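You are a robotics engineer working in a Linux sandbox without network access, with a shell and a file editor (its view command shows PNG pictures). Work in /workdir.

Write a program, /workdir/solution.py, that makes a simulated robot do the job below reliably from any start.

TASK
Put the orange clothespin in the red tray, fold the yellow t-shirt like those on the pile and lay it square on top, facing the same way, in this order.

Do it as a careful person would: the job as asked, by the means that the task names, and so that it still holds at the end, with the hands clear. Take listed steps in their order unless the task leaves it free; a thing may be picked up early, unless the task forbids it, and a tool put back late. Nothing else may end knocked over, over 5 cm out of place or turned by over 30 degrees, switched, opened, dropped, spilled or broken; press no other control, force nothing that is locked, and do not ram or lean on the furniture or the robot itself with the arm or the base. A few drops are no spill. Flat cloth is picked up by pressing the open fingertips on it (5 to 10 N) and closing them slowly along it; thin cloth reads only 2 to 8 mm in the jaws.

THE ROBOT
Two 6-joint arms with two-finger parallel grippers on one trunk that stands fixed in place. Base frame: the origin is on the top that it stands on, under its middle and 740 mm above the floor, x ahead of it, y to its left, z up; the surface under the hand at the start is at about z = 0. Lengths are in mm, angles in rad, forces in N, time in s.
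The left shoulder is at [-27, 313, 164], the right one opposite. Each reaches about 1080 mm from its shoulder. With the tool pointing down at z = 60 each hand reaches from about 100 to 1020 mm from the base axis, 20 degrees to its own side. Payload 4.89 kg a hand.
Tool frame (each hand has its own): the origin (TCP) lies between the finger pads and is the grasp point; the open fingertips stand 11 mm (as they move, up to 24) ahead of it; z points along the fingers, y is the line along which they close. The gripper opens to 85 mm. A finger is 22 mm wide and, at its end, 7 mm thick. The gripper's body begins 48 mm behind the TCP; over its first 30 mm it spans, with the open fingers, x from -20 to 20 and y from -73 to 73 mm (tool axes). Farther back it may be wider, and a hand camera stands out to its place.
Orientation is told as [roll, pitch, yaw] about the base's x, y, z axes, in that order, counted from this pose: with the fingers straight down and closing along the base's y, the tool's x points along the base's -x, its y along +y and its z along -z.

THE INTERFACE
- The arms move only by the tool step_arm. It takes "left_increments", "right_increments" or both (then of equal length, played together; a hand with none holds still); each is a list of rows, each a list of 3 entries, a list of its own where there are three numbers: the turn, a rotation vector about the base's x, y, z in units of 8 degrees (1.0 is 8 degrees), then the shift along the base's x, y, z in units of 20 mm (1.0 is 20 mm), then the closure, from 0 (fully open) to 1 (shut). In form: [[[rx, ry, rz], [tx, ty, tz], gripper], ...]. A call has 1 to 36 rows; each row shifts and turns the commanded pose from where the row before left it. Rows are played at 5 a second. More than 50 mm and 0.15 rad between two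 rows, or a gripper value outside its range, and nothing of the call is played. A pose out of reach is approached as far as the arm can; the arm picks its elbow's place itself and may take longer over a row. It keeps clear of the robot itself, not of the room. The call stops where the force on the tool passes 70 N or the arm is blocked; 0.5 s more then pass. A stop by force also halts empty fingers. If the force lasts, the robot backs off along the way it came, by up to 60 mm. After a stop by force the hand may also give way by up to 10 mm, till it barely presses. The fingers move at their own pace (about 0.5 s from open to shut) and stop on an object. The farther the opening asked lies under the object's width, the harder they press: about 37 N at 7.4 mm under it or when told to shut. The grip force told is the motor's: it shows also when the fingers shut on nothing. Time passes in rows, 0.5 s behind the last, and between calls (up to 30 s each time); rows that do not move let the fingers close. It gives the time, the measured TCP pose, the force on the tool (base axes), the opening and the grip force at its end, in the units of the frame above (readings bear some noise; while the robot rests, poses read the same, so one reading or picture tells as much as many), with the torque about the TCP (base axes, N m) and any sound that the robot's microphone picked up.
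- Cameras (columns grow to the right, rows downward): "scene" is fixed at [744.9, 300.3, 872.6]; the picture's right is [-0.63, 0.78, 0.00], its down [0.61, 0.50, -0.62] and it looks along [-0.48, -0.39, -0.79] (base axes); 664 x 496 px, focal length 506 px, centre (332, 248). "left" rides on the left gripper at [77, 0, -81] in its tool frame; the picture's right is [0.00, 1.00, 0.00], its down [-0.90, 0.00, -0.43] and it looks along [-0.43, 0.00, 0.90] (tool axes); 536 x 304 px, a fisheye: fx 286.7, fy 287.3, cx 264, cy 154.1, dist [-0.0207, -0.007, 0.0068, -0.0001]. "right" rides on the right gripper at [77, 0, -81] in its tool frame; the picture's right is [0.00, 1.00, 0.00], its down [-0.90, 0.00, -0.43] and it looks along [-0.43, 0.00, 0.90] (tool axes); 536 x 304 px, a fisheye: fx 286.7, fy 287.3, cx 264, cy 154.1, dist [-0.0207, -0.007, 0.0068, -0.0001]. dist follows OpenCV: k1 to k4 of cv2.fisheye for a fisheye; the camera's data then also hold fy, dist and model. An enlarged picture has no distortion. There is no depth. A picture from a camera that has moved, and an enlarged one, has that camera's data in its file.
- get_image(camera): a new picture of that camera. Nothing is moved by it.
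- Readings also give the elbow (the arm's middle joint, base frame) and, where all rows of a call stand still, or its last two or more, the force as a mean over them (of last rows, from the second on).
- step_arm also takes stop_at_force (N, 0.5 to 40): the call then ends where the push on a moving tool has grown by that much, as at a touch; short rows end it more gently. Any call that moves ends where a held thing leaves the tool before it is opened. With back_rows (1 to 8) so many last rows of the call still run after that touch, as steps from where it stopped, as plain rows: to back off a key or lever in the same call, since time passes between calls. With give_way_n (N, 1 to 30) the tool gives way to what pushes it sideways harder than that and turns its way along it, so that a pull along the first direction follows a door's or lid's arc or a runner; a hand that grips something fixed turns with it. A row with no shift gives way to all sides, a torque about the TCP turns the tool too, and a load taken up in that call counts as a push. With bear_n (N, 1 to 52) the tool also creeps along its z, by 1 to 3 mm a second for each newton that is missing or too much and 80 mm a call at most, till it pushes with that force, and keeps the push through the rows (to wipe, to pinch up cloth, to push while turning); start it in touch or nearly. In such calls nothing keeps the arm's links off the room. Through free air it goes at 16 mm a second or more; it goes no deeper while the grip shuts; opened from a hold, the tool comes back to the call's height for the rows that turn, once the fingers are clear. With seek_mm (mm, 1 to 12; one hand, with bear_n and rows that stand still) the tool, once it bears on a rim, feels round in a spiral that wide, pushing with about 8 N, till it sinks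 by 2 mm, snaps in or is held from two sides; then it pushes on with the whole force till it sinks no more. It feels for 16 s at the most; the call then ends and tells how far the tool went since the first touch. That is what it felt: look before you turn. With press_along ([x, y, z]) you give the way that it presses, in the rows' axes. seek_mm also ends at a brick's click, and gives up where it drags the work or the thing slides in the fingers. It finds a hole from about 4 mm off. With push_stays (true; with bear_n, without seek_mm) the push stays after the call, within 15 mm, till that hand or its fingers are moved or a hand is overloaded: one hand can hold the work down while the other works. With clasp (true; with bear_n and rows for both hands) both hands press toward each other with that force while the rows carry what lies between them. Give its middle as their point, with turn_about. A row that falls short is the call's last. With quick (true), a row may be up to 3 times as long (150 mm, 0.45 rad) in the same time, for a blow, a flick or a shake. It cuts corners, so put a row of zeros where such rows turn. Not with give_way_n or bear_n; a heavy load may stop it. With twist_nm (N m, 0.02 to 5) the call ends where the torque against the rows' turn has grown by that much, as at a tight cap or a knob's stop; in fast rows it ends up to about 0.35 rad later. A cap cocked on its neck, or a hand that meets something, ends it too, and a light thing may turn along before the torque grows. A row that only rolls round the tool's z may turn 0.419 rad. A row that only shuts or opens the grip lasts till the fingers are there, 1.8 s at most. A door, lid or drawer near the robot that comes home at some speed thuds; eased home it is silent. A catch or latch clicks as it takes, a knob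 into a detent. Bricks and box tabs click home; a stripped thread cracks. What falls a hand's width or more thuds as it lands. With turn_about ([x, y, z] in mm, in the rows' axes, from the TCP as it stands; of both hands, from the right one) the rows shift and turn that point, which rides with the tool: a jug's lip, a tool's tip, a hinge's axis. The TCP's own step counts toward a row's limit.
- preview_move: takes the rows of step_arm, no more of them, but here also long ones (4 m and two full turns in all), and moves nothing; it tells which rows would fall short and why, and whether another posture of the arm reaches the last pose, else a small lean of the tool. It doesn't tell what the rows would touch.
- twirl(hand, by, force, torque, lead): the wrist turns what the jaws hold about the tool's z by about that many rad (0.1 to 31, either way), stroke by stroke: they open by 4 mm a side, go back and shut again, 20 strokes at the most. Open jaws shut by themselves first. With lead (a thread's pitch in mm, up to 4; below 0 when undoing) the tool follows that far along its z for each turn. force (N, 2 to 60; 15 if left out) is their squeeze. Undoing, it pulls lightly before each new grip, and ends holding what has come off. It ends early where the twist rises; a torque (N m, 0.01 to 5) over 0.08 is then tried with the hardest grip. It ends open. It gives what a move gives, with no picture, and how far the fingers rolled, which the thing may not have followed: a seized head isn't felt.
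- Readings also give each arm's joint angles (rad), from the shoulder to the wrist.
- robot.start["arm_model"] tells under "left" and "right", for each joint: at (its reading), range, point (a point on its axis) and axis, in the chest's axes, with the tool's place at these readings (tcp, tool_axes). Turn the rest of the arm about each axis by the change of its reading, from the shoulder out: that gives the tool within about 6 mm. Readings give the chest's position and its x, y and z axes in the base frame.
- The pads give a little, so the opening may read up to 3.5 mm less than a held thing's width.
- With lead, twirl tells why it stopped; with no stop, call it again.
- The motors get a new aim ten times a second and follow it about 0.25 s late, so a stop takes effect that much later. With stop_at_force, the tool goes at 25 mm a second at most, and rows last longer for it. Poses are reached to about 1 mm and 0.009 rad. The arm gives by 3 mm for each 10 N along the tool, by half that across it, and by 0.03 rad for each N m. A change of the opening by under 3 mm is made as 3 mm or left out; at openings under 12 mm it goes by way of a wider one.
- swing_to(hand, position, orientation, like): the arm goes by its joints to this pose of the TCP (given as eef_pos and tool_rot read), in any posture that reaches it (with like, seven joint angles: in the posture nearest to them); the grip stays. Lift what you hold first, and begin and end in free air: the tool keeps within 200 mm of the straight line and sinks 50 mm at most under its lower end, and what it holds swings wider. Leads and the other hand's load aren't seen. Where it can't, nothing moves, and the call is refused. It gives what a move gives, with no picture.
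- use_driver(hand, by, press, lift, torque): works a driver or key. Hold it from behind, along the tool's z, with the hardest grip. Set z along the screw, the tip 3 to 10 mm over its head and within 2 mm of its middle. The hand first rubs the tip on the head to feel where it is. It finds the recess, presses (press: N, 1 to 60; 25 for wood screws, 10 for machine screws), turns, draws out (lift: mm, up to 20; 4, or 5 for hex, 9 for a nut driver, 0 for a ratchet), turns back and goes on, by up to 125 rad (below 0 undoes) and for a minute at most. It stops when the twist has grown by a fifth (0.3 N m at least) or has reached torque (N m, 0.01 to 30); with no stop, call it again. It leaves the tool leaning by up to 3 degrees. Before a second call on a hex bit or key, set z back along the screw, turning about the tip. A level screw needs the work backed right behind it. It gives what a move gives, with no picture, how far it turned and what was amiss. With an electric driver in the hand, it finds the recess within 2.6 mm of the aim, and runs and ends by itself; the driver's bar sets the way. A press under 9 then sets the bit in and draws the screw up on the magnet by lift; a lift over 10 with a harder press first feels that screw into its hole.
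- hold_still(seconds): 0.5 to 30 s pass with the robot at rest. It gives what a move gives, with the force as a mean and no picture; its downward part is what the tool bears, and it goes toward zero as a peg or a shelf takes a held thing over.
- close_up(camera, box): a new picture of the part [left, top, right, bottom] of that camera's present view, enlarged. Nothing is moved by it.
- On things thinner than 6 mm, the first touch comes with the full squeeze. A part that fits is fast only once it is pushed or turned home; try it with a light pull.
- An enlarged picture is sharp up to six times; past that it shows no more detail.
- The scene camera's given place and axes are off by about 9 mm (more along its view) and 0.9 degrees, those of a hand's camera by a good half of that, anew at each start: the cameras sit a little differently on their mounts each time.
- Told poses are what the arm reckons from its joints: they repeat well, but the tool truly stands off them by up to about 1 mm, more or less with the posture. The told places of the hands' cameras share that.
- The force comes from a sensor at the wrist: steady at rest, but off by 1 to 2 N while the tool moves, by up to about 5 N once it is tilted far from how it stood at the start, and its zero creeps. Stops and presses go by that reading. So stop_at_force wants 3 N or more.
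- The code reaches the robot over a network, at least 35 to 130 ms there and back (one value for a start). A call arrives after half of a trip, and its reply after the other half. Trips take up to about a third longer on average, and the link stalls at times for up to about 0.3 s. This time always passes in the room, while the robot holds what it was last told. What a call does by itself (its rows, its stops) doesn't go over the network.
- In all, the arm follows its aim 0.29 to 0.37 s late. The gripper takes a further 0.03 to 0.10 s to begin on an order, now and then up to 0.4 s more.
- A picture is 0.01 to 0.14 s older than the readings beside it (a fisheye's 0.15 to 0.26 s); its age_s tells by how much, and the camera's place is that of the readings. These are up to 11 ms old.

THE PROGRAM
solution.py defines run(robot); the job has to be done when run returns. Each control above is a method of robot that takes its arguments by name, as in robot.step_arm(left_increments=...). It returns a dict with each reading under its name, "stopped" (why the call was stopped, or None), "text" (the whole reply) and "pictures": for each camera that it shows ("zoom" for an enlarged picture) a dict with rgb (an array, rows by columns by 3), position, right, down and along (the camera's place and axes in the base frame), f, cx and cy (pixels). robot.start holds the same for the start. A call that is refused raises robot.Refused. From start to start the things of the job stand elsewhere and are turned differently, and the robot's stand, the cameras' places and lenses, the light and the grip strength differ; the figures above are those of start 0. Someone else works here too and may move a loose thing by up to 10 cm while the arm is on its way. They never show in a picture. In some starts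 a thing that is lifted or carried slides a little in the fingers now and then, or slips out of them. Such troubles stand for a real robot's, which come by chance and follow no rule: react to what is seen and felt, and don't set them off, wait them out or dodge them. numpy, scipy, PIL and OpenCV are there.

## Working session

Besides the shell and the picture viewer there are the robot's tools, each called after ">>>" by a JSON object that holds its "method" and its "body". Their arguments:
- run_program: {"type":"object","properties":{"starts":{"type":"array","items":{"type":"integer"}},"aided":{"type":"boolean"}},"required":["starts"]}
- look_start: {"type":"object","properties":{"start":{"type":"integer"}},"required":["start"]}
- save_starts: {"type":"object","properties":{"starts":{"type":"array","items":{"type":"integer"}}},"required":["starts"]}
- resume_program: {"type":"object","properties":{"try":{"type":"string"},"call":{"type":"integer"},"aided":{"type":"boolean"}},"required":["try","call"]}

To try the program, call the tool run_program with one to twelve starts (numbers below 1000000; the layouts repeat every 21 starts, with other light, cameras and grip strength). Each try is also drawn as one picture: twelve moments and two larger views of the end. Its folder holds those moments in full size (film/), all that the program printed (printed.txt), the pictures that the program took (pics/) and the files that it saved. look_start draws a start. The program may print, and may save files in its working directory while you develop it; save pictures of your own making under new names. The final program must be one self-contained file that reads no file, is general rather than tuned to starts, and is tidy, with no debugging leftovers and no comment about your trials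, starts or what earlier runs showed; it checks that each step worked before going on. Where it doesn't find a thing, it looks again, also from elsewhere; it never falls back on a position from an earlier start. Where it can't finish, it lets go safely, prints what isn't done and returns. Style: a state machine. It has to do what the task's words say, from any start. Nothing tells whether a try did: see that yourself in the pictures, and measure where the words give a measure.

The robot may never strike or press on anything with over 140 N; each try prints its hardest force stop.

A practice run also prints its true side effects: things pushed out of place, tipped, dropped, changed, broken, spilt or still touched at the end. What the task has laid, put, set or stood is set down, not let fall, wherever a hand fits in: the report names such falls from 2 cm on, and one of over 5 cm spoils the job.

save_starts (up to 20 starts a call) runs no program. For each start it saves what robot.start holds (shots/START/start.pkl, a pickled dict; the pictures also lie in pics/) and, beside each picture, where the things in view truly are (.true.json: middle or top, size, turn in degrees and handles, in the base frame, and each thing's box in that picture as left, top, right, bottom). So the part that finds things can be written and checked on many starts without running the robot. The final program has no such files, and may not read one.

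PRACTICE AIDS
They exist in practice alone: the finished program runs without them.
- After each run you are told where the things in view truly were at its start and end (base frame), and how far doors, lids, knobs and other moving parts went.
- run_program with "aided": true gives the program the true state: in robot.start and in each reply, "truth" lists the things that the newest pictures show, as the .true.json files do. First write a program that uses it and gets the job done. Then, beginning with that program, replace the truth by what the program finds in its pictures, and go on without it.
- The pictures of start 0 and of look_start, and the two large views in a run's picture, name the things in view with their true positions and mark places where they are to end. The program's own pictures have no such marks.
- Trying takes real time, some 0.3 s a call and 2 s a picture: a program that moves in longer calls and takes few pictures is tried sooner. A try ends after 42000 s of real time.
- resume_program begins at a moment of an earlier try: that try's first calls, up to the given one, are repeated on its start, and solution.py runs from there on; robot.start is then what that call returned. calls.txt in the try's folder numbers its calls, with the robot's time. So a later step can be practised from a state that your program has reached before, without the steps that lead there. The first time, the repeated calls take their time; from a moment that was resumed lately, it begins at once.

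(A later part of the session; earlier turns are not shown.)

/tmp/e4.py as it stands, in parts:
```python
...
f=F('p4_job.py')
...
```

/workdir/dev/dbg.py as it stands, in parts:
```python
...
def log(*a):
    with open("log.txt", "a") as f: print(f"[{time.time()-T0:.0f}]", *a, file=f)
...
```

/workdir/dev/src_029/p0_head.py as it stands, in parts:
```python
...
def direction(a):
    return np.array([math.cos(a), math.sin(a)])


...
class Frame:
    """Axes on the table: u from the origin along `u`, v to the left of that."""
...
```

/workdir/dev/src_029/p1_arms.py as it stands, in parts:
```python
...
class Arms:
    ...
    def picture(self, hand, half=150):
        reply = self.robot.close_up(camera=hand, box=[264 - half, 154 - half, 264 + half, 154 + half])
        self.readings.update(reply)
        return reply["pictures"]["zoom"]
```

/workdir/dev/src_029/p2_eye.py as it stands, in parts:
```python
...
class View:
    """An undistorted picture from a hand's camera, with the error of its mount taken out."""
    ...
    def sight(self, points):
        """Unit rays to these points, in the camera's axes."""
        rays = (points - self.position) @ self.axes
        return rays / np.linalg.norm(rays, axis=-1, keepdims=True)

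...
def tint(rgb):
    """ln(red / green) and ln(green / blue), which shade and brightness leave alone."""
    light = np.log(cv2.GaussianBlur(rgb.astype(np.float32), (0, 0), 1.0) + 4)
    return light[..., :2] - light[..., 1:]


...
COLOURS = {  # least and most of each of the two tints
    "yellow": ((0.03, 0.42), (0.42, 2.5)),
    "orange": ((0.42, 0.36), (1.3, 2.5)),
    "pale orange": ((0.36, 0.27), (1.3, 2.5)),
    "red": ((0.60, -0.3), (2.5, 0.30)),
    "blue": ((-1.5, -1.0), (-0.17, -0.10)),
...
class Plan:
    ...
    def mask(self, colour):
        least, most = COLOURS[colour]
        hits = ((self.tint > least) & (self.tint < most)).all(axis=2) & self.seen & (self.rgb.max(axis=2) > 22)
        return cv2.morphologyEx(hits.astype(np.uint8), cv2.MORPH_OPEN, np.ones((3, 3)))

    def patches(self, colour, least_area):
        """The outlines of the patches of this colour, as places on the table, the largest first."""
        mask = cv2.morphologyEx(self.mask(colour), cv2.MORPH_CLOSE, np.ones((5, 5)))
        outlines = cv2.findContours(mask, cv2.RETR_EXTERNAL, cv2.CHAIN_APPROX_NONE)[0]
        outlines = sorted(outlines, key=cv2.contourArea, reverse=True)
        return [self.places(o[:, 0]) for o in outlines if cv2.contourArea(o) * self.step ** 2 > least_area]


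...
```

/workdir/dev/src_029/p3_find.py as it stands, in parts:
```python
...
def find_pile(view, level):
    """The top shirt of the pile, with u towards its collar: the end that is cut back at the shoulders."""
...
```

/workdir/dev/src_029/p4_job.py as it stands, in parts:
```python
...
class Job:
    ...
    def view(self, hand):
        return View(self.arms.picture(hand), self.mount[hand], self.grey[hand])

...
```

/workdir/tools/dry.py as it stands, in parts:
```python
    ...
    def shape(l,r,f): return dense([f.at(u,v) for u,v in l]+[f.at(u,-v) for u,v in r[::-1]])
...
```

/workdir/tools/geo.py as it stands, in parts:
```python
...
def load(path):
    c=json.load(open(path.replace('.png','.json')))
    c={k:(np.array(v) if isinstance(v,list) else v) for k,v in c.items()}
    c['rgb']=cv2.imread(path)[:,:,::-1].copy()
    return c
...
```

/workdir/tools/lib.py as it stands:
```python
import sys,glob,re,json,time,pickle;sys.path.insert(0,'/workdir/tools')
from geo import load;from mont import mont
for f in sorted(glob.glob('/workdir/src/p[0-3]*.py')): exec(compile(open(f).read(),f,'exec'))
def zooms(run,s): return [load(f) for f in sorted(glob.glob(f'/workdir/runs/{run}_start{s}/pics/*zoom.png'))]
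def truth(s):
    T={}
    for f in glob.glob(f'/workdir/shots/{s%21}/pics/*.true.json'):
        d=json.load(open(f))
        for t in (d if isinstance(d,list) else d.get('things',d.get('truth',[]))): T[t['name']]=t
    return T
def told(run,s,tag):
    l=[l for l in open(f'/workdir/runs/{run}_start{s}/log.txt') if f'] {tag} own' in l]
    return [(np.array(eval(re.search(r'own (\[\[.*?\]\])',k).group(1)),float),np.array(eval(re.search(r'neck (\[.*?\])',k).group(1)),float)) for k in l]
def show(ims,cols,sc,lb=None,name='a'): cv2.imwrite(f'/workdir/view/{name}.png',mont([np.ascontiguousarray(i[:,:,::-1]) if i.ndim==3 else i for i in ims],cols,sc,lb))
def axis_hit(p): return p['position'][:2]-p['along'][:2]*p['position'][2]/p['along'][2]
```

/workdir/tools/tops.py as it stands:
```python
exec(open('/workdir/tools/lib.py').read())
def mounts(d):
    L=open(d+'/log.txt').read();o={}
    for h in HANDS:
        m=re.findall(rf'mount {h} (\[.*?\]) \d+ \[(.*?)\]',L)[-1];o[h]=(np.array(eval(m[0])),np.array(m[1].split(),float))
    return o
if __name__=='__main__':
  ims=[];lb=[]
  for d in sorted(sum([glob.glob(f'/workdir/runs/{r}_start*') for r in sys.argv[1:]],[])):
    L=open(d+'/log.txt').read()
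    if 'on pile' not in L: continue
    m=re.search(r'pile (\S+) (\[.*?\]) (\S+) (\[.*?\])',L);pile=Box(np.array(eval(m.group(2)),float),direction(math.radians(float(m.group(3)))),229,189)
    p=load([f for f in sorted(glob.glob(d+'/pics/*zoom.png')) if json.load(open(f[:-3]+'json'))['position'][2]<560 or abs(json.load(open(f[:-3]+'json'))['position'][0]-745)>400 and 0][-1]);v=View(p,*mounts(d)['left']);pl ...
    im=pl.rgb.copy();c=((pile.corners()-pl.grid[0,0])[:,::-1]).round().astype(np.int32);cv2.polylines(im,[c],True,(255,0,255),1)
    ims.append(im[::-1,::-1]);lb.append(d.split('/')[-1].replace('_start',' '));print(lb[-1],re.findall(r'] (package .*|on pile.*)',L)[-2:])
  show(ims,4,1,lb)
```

```bash
cd /workdir && grep -h -E "edge|flat|\] side|strip|leans" runs/029_start216/log.txt | cut -c1-200; grep -h "edge" runs/02[689]_start*/log.txt | cut -d' ' -f4- | sort -k2 -n | awk '{print $2,$6,$7}' | sort | uniq -c; ls tools; cat tools/skew.py | head -40
```

```text
[70] edge 638.6294425061267 pile 71.0 [0, 191] 11.2 [200, 165]
[2238] flat [341, -240] 70 427
[2244] side 1 [428, 90] 168
[2506] side 1 [438, 0] -4
[2506] side -1 [423, 82] 156
[2789] side 1 [440, -2] 1
[2789] side -1 [435, -7] -3
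[2795] strip [222, 3] [436, 144] 0.95
[4081] leans [array([-0.45, -0.3 ]), array([ 0.62, -0.  ])]
      1 37.0 [217, 179]
      1 37.0 [221, 183]
      1 39.0 [215, 178]
      2 41.0 [216, 179]
      3 41.0 [217, 178]
      3 41.0 [217, 179]
      2 41.0 [218, 179]
      3 41.0 [218, 180]
      1 41.0 [219, 180]
      1 41.0 [219, 181]
      1 43.0 [215, 178]
      1 43.0 [216, 177]
      3 43.0 [216, 179]
      1 43.0 [217, 178]
      4 43.0 [217, 179]
      2 43.0 [218, 179]
      1 43.0 [218, 180]
      1 43.0 [219, 180]
      2 43.0 [220, 182]
      1 45.0 [218, 179]
      1 71.0 [200, 165]
build.sh
crop.py
dry.py
ed.py
elbow.py
elbow2.py
elbow3.py
final.sh
gap.py
geo.py
kin.py
kstudy.py
last.py
lib.py
mont.py
skew.py
stage.py
tops.py
v4.py
v5.py
exec(open('/workdir/tools/lib.py').read())
from tops import mounts
from numpy import array
R=[]
for d in sorted(sum([glob.glob(f'/workdir/runs/{r}_start*') for r in sys.argv[1:]],[])):
    L=open(d+'/log.txt').read()
    if 'on pile' not in L: continue
    M=mounts(d)
    m=re.findall(r'flat (\[.*?\]) (\S+)',L)[-1];u=direction(math.radians(float(m[1])))
    m=re.search(r'pile (\S+) (\[.*?\]) (\S+) (\[.*?\])',L);pile=Box(np.array(eval(m.group(2)),float),direction(math.radians(float(m.group(3)))),229,189)
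    fs=sorted(glob.glob(d+'/pics/*zoom.png'));J=[json.load(open(f.replace('.png','.json'))) for f in fs]
    b=[f for f,j in zip(fs,J) if abs(j['position'][2]-420)<4 and j['position'][1]<0][-1]
    o=find_shirt(View(load(b),*M['right']),800,14);box=folded_box(o,u)
    collar=box.local(np.mean([farthest(o,s*.25*box.v-box.u) for s in(1,-1)],axis=0))
    dr=eval(re.findall(r'drift (.*)',L)[-1]);H=[box.local(np.array(x[1])+x[2]) for x in dr]
    e=[f for f,j in zip(fs,J) if j['position'][2]<560][-1]
    o2=find_shirt(View(load(e),*M['left']),800,62)
    if o2 is None: continue
    c2=pile.local(np.mean([farthest(o2,s*.25*pile.v+pile.u) for s in(1,-1)],axis=0));l2=pile.local(o2)
    ln=eval(re.findall(r'leans (.*)',L)[-1])
    r=[collar[1],H[0][0]-H[1][0],(H[0][1]+H[1][1])/2,ln[1][0],c2[1],np.mean(edges_at(l2,55)),np.mean(edges_at(l2,-85)),np.ptp(l2[:,1]),np.ptp(edges_at(l2,-85)),l2[:,0].min(),l2[:,0].max()]
    R.append(r);print(d[-12:].replace('_start',' '),np.round(r,1).tolist())
R=np.array(R);print('collar_v du hands_v rlean | end: collar shoulder_mid fold_mid wmax wfold umin umax');print(R.mean(0).round(1),R.std(0).round(1))
for k in (4,5):
    A=np.column_stack([R[:,[0,1,3]],np.ones(len(R))]);x=np.linalg.lstsq(A,R[:,k],rcond=None)[0];print(k,x.round(2),(R[:,k]-A@x).std().round(1))
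```

```bash
cd /workdir && python3 tools/skew.py 029; cat > tools/lev.py <<'E'
exec(open('/workdir/tools/lib.py').read())
from tops import mounts
for d in sorted(sum([glob.glob(f'/workdir/runs/{r}_start*') for r in sys.argv[1:]],[])):
    M=mounts(d)['left']
    fs=sorted(glob.glob(d+'/pics/*zoom.png'))[:16];P=[load(f) for f in fs]
    k=next(i for i,p in enumerate(P) if p['position'][0]<100 and abs(p['position'][2]-470)<5)
    cal=P[k-8:k:2];view=View(P[k],*M);rough=find_pile(view,50)
    views=[view]+[View(p,*M) for p in cal]
    def grain(view,z):
        plan = view.plan(z, rough.origin, 130, 1.3)
        light = np.log(plan.rgb.sum(axis=2, dtype=np.float32) + 10)
        fine = cv2.GaussianBlur(light, (0, 0), 1.0) - cv2.GaussianBlur(light, (0, 0), 2.5)
        m=cv2.erode(plan.mask('blue'), np.ones((7, 7)));fine *= m
        return fine / (np.linalg.norm(fine) + 1e-9),m.sum()
    zs=np.arange(15.,110,2);G=[[grain(v,z) for v in views] for z in zs]
    s=np.array([np.linalg.norm(sum(g[0] for g in gs))**2-sum(g[1]>0 for g in gs) for gs in G])
    raw=np.array([np.linalg.norm(sum(g[0] for g in gs)) for gs in G])
    print(d[-3:],'raw',zs[raw.argmax()],'cross',zs[s.argmax()],s.max().round(2),'2nd',s[np.abs(zs-zs[s.argmax()])>9].max().round(2),[int(g[1]) for g in G[13]],[int(g[1]) for g in G[28]])
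E
python3 tools/lev.py 029 028
```

```text
029 210 [0.9, -0.5, -1.0, 0.2, 2.1, -1.5, -0.0, 180.7, 159.5, -114.7, 122.3]
029 211 [5.1, 1.2, 0.6, 0.3, 13.0, 5.8, -2.8, 187.5, 156.1, -112.3, 110.9]
029 214 [5.5, -1.9, -3.7, 0.6, 7.9, 3.0, 0.2, 195.4, 166.3, -118.6, 123.9]
029 216 [-0.5, -1.2, -0.9, 0.6, -3.7, -1.5, -0.6, 177.8, 149.7, -129.1, 121.9]
029 217 [-9.1, -0.4, -2.1, 0.4, -8.9, 0.3, -4.9, 177.6, 158.6, -108.5, 126.7]
029 219 [-5.0, -0.8, 1.0, 0.3, -6.7, -1.7, -0.7, 199.0, 157.0, -116.1, 117.9]
029 223 [1.1, 0.5, -1.9, 0.3, 14.5, 3.5, 2.0, 213.4, 169.9, -114.4, 131.2]
029 224 [-2.8, 1.8, -2.0, 0.3, 7.8, 7.9, 0.8, 192.7, 170.3, -120.8, 133.5]
029 225 [-2.8, -0.5, 0.4, 0.4, -9.8, -2.6, 3.9, 212.4, 164.2, -114.6, 121.5]
029 228 [0.1, 2.3, 0.2, 0.2, 4.2, 2.6, -1.9, 185.4, 158.4, -117.0, 119.3]
029 229 [-5.3, 2.1, 0.1, 0.3, -1.0, 0.9, 1.2, 199.3, 175.9, -116.5, 119.0]
029 230 [2.6, 1.0, -0.6, 0.3, -2.6, 3.8, 4.0, 195.3, 167.4, -112.1, 124.0]
collar_v du hands_v rlean | end: collar shoulder_mid fold_mid wmax wfold umin umax
[-8.000e-01  3.000e-01 -8.000e-01  4.000e-01  1.400e+00  1.700e+00
  1.000e-01  1.931e+02  1.628e+02 -1.162e+02  1.227e+02] [ 4.2  1.3  1.3  0.1  7.9  3.1  2.5 11.5  7.2  4.9  5.8]
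4 [ 1.32  1.78 -5.48  3.93] 5.0
5 [0.34 1.65 3.46 0.26] 2.2
111 raw 43.0 cross 43.0 1.63 2nd 0.74 [20089, 6282, 1133, 70, 1791] [17237, 5311, 829, 28, 1385]
148 raw 41.0 cross 41.0 6.43 2nd 1.93 [19405, 16133, 9640, 6029, 10418] [16594, 13687, 7591, 4637, 8281]
150 raw 43.0 cross 43.0 5.8 2nd 1.38 [19765, 14416, 9133, 4722, 7943] [16941, 12240, 7248, 3612, 6258]
151 raw 41.0 cross 41.0 4.0 2nd 0.97 [19671, 8562, 2643, 396, 4297] [16940, 7352, 2051, 274, 3388]
153 raw 37.0 cross 41.0 2.04 2nd 0.46 [19608, 5446, 1568, 0, 1516] [16800, 4600, 1199, 2, 1160]
154 raw 43.0 cross 43.0 4.12 2nd 1.11 [19506, 12136, 6830, 2672, 6923] [16718, 10311, 5399, 2016, 5458]
155 raw 41.0 cross 41.0 6.08 2nd 2.26 [19331, 18181, 11271, 8326, 12918] [16656, 15485, 9004, 6553, 10374]
157 raw 43.0 cross 43.0 6.73 2nd 1.73 [19574, 13534, 8068, 4934, 9052] [16829, 11533, 6428, 3829, 7220]
158 raw 43.0 cross 43.0 7.29 2nd 1.34 [19465, 15932, 10397, 6726, 9681] [16731, 13649, 8283, 5243, 7715]
159 raw 41.0 cross 41.0 5.3 2nd 1.61 [19336, 15926, 10437, 6321, 10307] [16602, 13545, 8282, 4889, 8185]
160 raw 41.0 cross 41.0 4.76 2nd 1.44 [19626, 10445, 4464, 2483, 5300] [16898, 8886, 3531, 1899, 4216]
162 raw 39.0 cross 39.0 3.15 2nd 1.35 [18910, 12296, 8198, 2446, 6083] [16235, 10472, 6524, 1840, 4804]
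210 raw 43.0 cross 43.0 7.97 2nd 2.14 [19594, 18741, 11749, 8703, 12387] [16872, 16054, 9386, 6855, 9942]
211 raw 41.0 cross 41.0 5.8 2nd 2.19 [19260, 17461, 10433, 7745, 11982] [16533, 14839, 8253, 6011, 9547]
214 raw 43.0 cross 43.0 1.6 2nd 0.46 [19444, 6655, 2593, 0, 1855] [16674, 5619, 2000, 0, 1415]
216 raw 71.0 cross 39.0 0.98 2nd 0.93 [19054, 5023, 30, 0, 2080] [16200, 4214, 19, 15, 1590]
217 raw 41.0 cross 41.0 4.5 2nd 0.84 [19454, 12093, 7060, 2791, 7295] [16720, 10278, 5613, 2125, 5799]
219 raw 41.0 cross 41.0 6.92 2nd 2.26 [19347, 16979, 10122, 7096, 10786] [16585, 14314, 7978, 5467, 8541]
223 raw 41.0 cross 41.0 4.36 2nd 1.54 [19515, 9063, 2774, 1446, 4633] [16745, 7663, 2155, 1065, 3612]
224 raw 43.0 cross 43.0 6.21 2nd 1.75 [19836, 14685, 8764, 4995, 8794] [16991, 12471, 6900, 3830, 6927]
225 raw 41.0 cross 41.0 4.37 2nd 0.95 [19337, 11710, 6103, 2515, 7052] [16585, 9951, 4809, 1889, 5581]
228 raw 43.0 cross 43.0 4.42 2nd 1.59 [19540, 9396, 4072, 789, 4246] [16690, 7934, 3160, 540, 3322]
229 raw 43.0 cross 43.0 5.94 2nd 1.71 [19730, 15639, 8102, 5481, 10158] [16942, 13311, 6392, 4241, 8087]
230 raw 43.0 cross 43.0 5.34 2nd 0.97 [19540, 12718, 7705, 4229, 6980] [16730, 10812, 6106, 3237, 5484]
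```

```bash
cd /workdir && cat dev/hook.py; tail -n 4 runs/028_start150/log.txt | cut -c1-600; python3 tools/skew.py 028; cat shots/0/pics/*scene*.true.json | head -c 2500
```

```text
SCENE = {}
def shot(robot, P, half=230, tag=""):
    c = SCENE
    d = np.array(P, float) - c["position"]; z = d @ c["along"]
    u, v, r = c["cx"] + c["f"] * (d @ c["right"]) / z, c["cy"] + c["f"] * (d @ c["down"]) / z, half * c["f"] / z
    u, v = np.clip(u, r, 663 - r), np.clip(v, r, 495 - r)
    rep = robot.close_up(camera="scene", box=[int(u - r), int(v - r), int(u + r), int(v + r)])
    for t in rep.get("truth", []):
        if "yellow" in t["name"]: log0("TRUTH", tag, {k: t.get(k) for k in ("own_corners", "corners", "top_z", "neck", "lies_open")})
log0 = log
def run(robot):
    global log
    SCENE.update(robot.start["pictures"]["scene"])
    job = Job(robot)
    def log(*a):
        log0(*a)
        if a[0] == "released": shot(robot, [*job.pile.origin, 60], 170, a[0])
    job.run()
    if job.pile: shot(robot, [*job.pile.origin, 60], 170, "end")
[3355] TRUTH released {'own_corners': [[184.0, 262.0, 57.0], [164.0, 158.0, 66.0], [138.0, 248.0, 72.0], [146.0, 173.0, 65.0]], 'corners': [[2.0, 121.0, 76.0], [216.0, 125.0, 67.0], [202.0, 300.0, 62.0], [3.0, 280.0, 72.0]], 'top_z': 90.0, 'neck': [217.0, 211.0, 54.0], 'lies_open': 0.29}
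[3434] patted [[7, 264, 67], [8, 139, 67]] [[0, 0, 3], [-1, 1, 0]]
[3493] on pile [3, 1] 1.0 [235, 184] [-114, -96] [121, 96]
[3495] TRUTH end {'own_corners': [[184.0, 262.0, 57.0], [164.0, 158.0, 66.0], [138.0, 248.0, 72.0], [146.0, 173.0, 65.0]], 'corners': [[-3.0, 119.0, 65.0], [216.0, 125.0, 67.0], [202.0, 300.0, 62.0], [-5.0, 274.0, 66.0]], 'top_z': 86.0, 'neck': [217.0, 211.0, 54.0], 'lies_open': 0.29}
028 111 [-1.6, -4.6, -0.7, 0.6, 4.4, 6.2, 5.0, 214.0, 181.3, -130.5, 118.1]
028 148 [-4.9, 1.9, -0.6, 0.2, -14.3, -1.0, 2.0, 190.4, 172.1, -118.6, 118.8]
028 150 [-3.5, -7.9, 1.7, 0.2, 7.2, 0.4, 3.8, 198.0, 176.0, -116.3, 126.8]
028 151 [10.7, -0.3, -0.3, 0.4, 15.0, 5.1, -1.8, 193.6, 169.0, -110.7, 120.2]
028 153 [2.8, 1.5, 0.6, 0.6, 0.4, -0.8, -0.8, 215.1, 177.4, -115.9, 129.2]
028 154 [-6.7, 12.2, -2.9, 0.4, -26.2, -7.3, 0.8, 195.6, 168.3, -121.3, 124.6]
028 155 [6.6, -5.5, 0.9, 0.2, 12.5, 1.9, -1.0, 198.7, 164.9, -114.3, 117.3]
028 157 [-9.7, 0.6, 3.4, 0.2, 5.4, 8.3, 5.9, 205.6, 173.1, -114.4, 119.7]
028 158 [-2.9, 1.9, 0.8, 0.2, -0.8, 2.7, 1.2, 204.1, 176.0, -120.4, 122.7]
028 159 [-0.4, -0.6, -1.2, 0.2, 5.6, 6.6, 2.8, 200.9, 167.9, -117.0, 120.2]
028 160 [7.4, -3.6, -0.1, 0.2, -13.4, -10.8, 2.0, 198.1, 167.9, -117.3, 127.2]
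collar_v du hands_v rlean | end: collar shoulder_mid fold_mid wmax wfold umin umax
[-2.000e-01 -4.000e-01  1.000e-01  4.000e-01 -4.000e-01  1.000e+00
  1.800e+00  2.013e+02  1.722e+02 -1.179e+02  1.222e+02] [ 6.1  5.1  1.6  0.1 12.   5.6  2.3  7.5  4.8  4.9  3.9]
4 [ 0.22 -1.55  9.4  -4.3 ] 8.6
5 [-0.34 -0.51  7.41 -1.88] 5.0
{"time_s": 0.0, "things": [{"name": "orange clothespin", "centre": [370.0, 253.0, 8.0], "size": [16.0, 72.0, 16.0], "yaw": 159.0, "tilt": 0, "foot_top_z": [0.0, 16.0], "box": [428, 387, 460, 427]}, {"name": "red tray inside", "top": [288.0, 155.0, 15.0], "size": [90.0, 80.0], "yaw": -90.0}, {"name": "yellow t-shirt", "centre": [425.0, -478.0, 28.0], "corners": [[367.0, -574.0, 11.0], [513.0, -569.0, 7.0], [468.0, -389.0, 38.0], [371.0, -371.0, 13.0]], "top_z": 73.0, "own_corners": [[374.0, -437.0, 2.0], [365.0, -528.0, 2.0], [383.0, -566.0, 1.0], [416.0, -385.0, 1.0]], "lies_open": 0.2, "neck": [508.0, -536.0, 2.0], "box": [93, 183, 200, 262]}, {"name": "red tray", "centre": [288.0, 155.0, 26.0], "size": [100.0, 90.0, 30.0], "yaw": -90.0, "tilt": 0, "foot_top_z": [11.0, 41.0], "box": [390, 306, 458, 371]}]}
```

```bash
cd /workdir && cat > tools/st3.py <<'E'
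exec(open('/workdir/tools/lib.py').read())
from tops import mounts
run=sys.argv[1];ims=[];lb=[]
for s in sys.argv[2:]:
    d=f'/workdir/runs/{run}_start{s}';L=open(d+'/log.txt').read();M=mounts(d)
    m=re.findall(r'flat (\[.*?\]) (\S+) (\S+)',L)[-1];body=Frame(np.array(eval(m[0]),float),direction(math.radians(float(m[1]))))
    fs=sorted(glob.glob(d+'/pics/*zoom.png'));J=[json.load(open(f.replace('.png','.json'))) for f in fs]
    def cut(f,z,u0,u1,half):
        v=View(load(f),*M['right']);us=np.arange(u0,u1);vs=np.arange(-half,half)
        g=body.origin+us[:,None,None]*body.u+vs[None,:,None]*body.v
        r=v.sight(np.dstack([g,np.full(g.shape[:2],z)]));px=(v.centre+v.focal*r[...,:2]/r[...,2:]).astype(np.float32)
        im=cv2.remap(np.ascontiguousarray(v.picture['rgb']),px,None,cv2.INTER_LINEAR)
        for k in(-90,90): im[::6,half+k]=(255,0,255)
        return im
    a=[f for f,j in zip(fs,J) if abs(j['position'][2]-580)<4][-1]
    b=[f for f,j in zip(fs,J) if abs(j['position'][2]-520)<4 and j['position'][1]<80][-1]
    c=[f for f,j in zip(fs,J) if abs(j['position'][2]-420)<4 and j['position'][1]<0][-1]
    ims.append(np.hstack([cut(b,6,-20,470,110),cut(c,14,-20,470,110)]));lb.append(s)
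show(ims,3,1,lb)
E
rm -f view/a.png; python3 tools/st3.py 029 210 211 223 224 225 229
```

```text
(no output)
```

View /workdir/view/a.png

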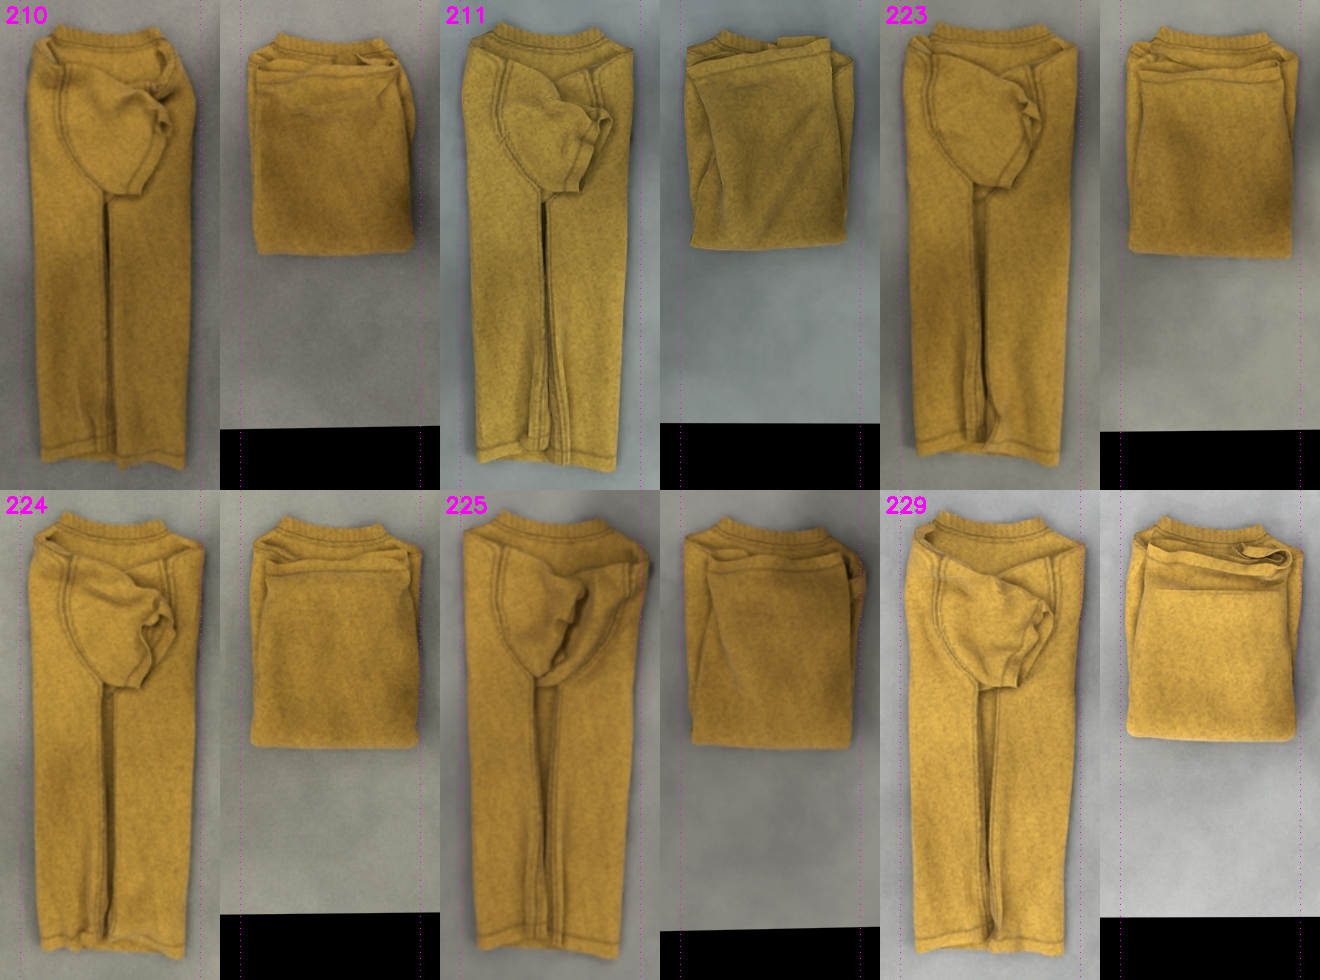

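```bash
cd /workdir && cat > tools/margins.py <<'E'
exec(open('/workdir/tools/lib.py').read())
from tops import mounts
R={k:[] for k in('yellowR','yellowL','red','blue','orange','wood','grey')};names=[];seen=set()
for d in sorted(glob.glob('/workdir/runs/0[12]*_start*'),reverse=True):
    s=int(d.split('start')[-1])
    try: L=open(d+'/log.txt').read();M=mounts(d);assert 'on pile' in L and s not in seen
    except Exception: continue
    seen.add(s)
    fs=sorted(glob.glob(d+'/pics/*zoom.png'));J=[json.load(open(f.replace('.png','.json'))) for f in fs]
    def st(f,hand,z,col,inner=5):
        pl=View(load(f),*M[hand]).plan(z);ps=pl.patches(col,100)
        if not ps: return [np.nan]*7
        o=ps[0] if col!='wood' else None
        m=np.zeros(pl.seen.shape,np.uint8)
        if o is None: m=pl.mask(col)
        else: cv2.fillPoly(m,[np.int32((o-pl.grid[0,0])[:,::-1])],1)
        m=cv2.erode(m,np.ones((inner,inner)))>0;t=pl.tint[m]
        if col=='red': t=t[t[:,1]<0.33]
        return [*np.percentile(t[:,0],[3,50,97]),*np.percentile(t[:,1],[3,50,97]),np.median(pl.rgb[m].max(1))]
    try:
        a=[f for f,j in zip(fs,J) if abs(j['position'][2]-580)<4][-1];e=[f for f,j in zip(fs,J) if j['position'][2]<560 and j['position'][0]<200]
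        t=[f for f,j in zip(fs,J) if abs(j['position'][2]-420)<4 and j['position'][1]>0][0]
        row=dict(yellowR=st(a,'right',4,'yellow'),yellowL=st(e[-1],'left',62,'yellow'),blue=st(e[0],'left',42,'blue'),red=st(t,'left',41,'red'),orange=st(t,'left',20,'orange',3),wood=st(t,'left',11,'wood'),grey=[*M['left'][1],0,*M['right'][1],0,0])
    except Exception as x: print(s,x);continue
    names.append(s)
    for k in R:R[k].append(row[k])
np.set_printoptions(precision=2,suppress=True,linewidth=150)
print(len(names))
for k,v in R.items():
    v=np.array(v);print(k,COLOURS.get(k.rstrip('LR')),'\n  mean',np.nanmean(v,0),'\n  std ',np.nanstd(v,0),'\n  min ',np.nanmin(v,0),'\n  max ',np.nanmax(v,0))
E
python3 tools/margins.py
```

```text
210 list index out of range
57
yellowR ((0.03, 0.42), (0.42, 2.5)) 
  mean [  0.22   0.24   0.26   0.69   0.75   0.79 179.98] 
  std  [ 0.01  0.01  0.01  0.01  0.01  0.01 21.54] 
  min  [  0.19   0.22   0.24   0.63   0.72   0.76 138.  ] 
  max  [  0.24   0.25   0.28   0.71   0.78   0.82 243.  ]
yellowL ((0.03, 0.42), (0.42, 2.5)) 
  mean [  0.22   0.23   0.26   0.65   0.74   0.77 192.88] 
  std  [ 0.01  0.01  0.01  0.01  0.01  0.01 21.48] 
  min  [  0.17   0.22   0.24   0.62   0.7    0.73 144.  ] 
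  max  [  0.23   0.24   0.28   0.68   0.76   0.79 249.  ]
red ((0.6, -0.3), (2.5, 0.3)) 
  mean [  0.76   1.     1.35   0.     0.04   0.11 138.54] 
  std  [ 0.03  0.02  0.04  0.01  0.01  0.02 16.58] 
  min  [ 0.69  0.96  1.29 -0.01  0.02  0.07 98.  ] 
  max  [  0.82   1.05   1.49   0.02   0.05   0.15 176.  ]
blue ((-1.5, -1.0), (-0.17, -0.1)) 
  mean [ -0.36  -0.33  -0.3   -0.27  -0.25  -0.23 149.25] 
  std  [ 0.01  0.01  0.01  0.01  0.01  0.01 18.75] 
  min  [ -0.38  -0.35  -0.31  -0.28  -0.27  -0.25 110.  ] 
  max  [ -0.35  -0.32  -0.29  -0.25  -0.23  -0.21 195.  ]
orange ((0.42, 0.36), (1.3, 2.5)) 
  mean [  0.4    0.56   0.69   0.33   0.66   0.89 184.86] 
  std  [ 0.08  0.03  0.08  0.11  0.06  0.13 32.94] 
  min  [  0.22   0.51   0.59   0.1    0.51   0.64 107.  ] 
  max  [  0.52   0.64   0.89   0.53   0.81   1.22 248.  ]
wood ((0.1, 0.2), (0.35, 0.42)) 
  mean [  0.15   0.17   0.21   0.23   0.27   0.33 164.07] 
  std  [ 0.01  0.01  0.01  0.01  0.01  0.01 25.45] 
  min  [  0.13   0.16   0.19   0.21   0.26   0.31 102.  ] 
  max  [  0.16   0.2    0.24   0.25   0.29   0.35 217.  ]
grey None 
  mean [-0.01  0.03  0.   -0.01  0.03  0.    0.  ] 
  std  [0.03 0.04 0.   0.03 0.04 0.   0.  ] 
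  min  [-0.1  -0.07  0.   -0.09 -0.05  0.    0.  ] 
  max  [0.07 0.12 0.   0.06 0.11 0.   0.  ]
```

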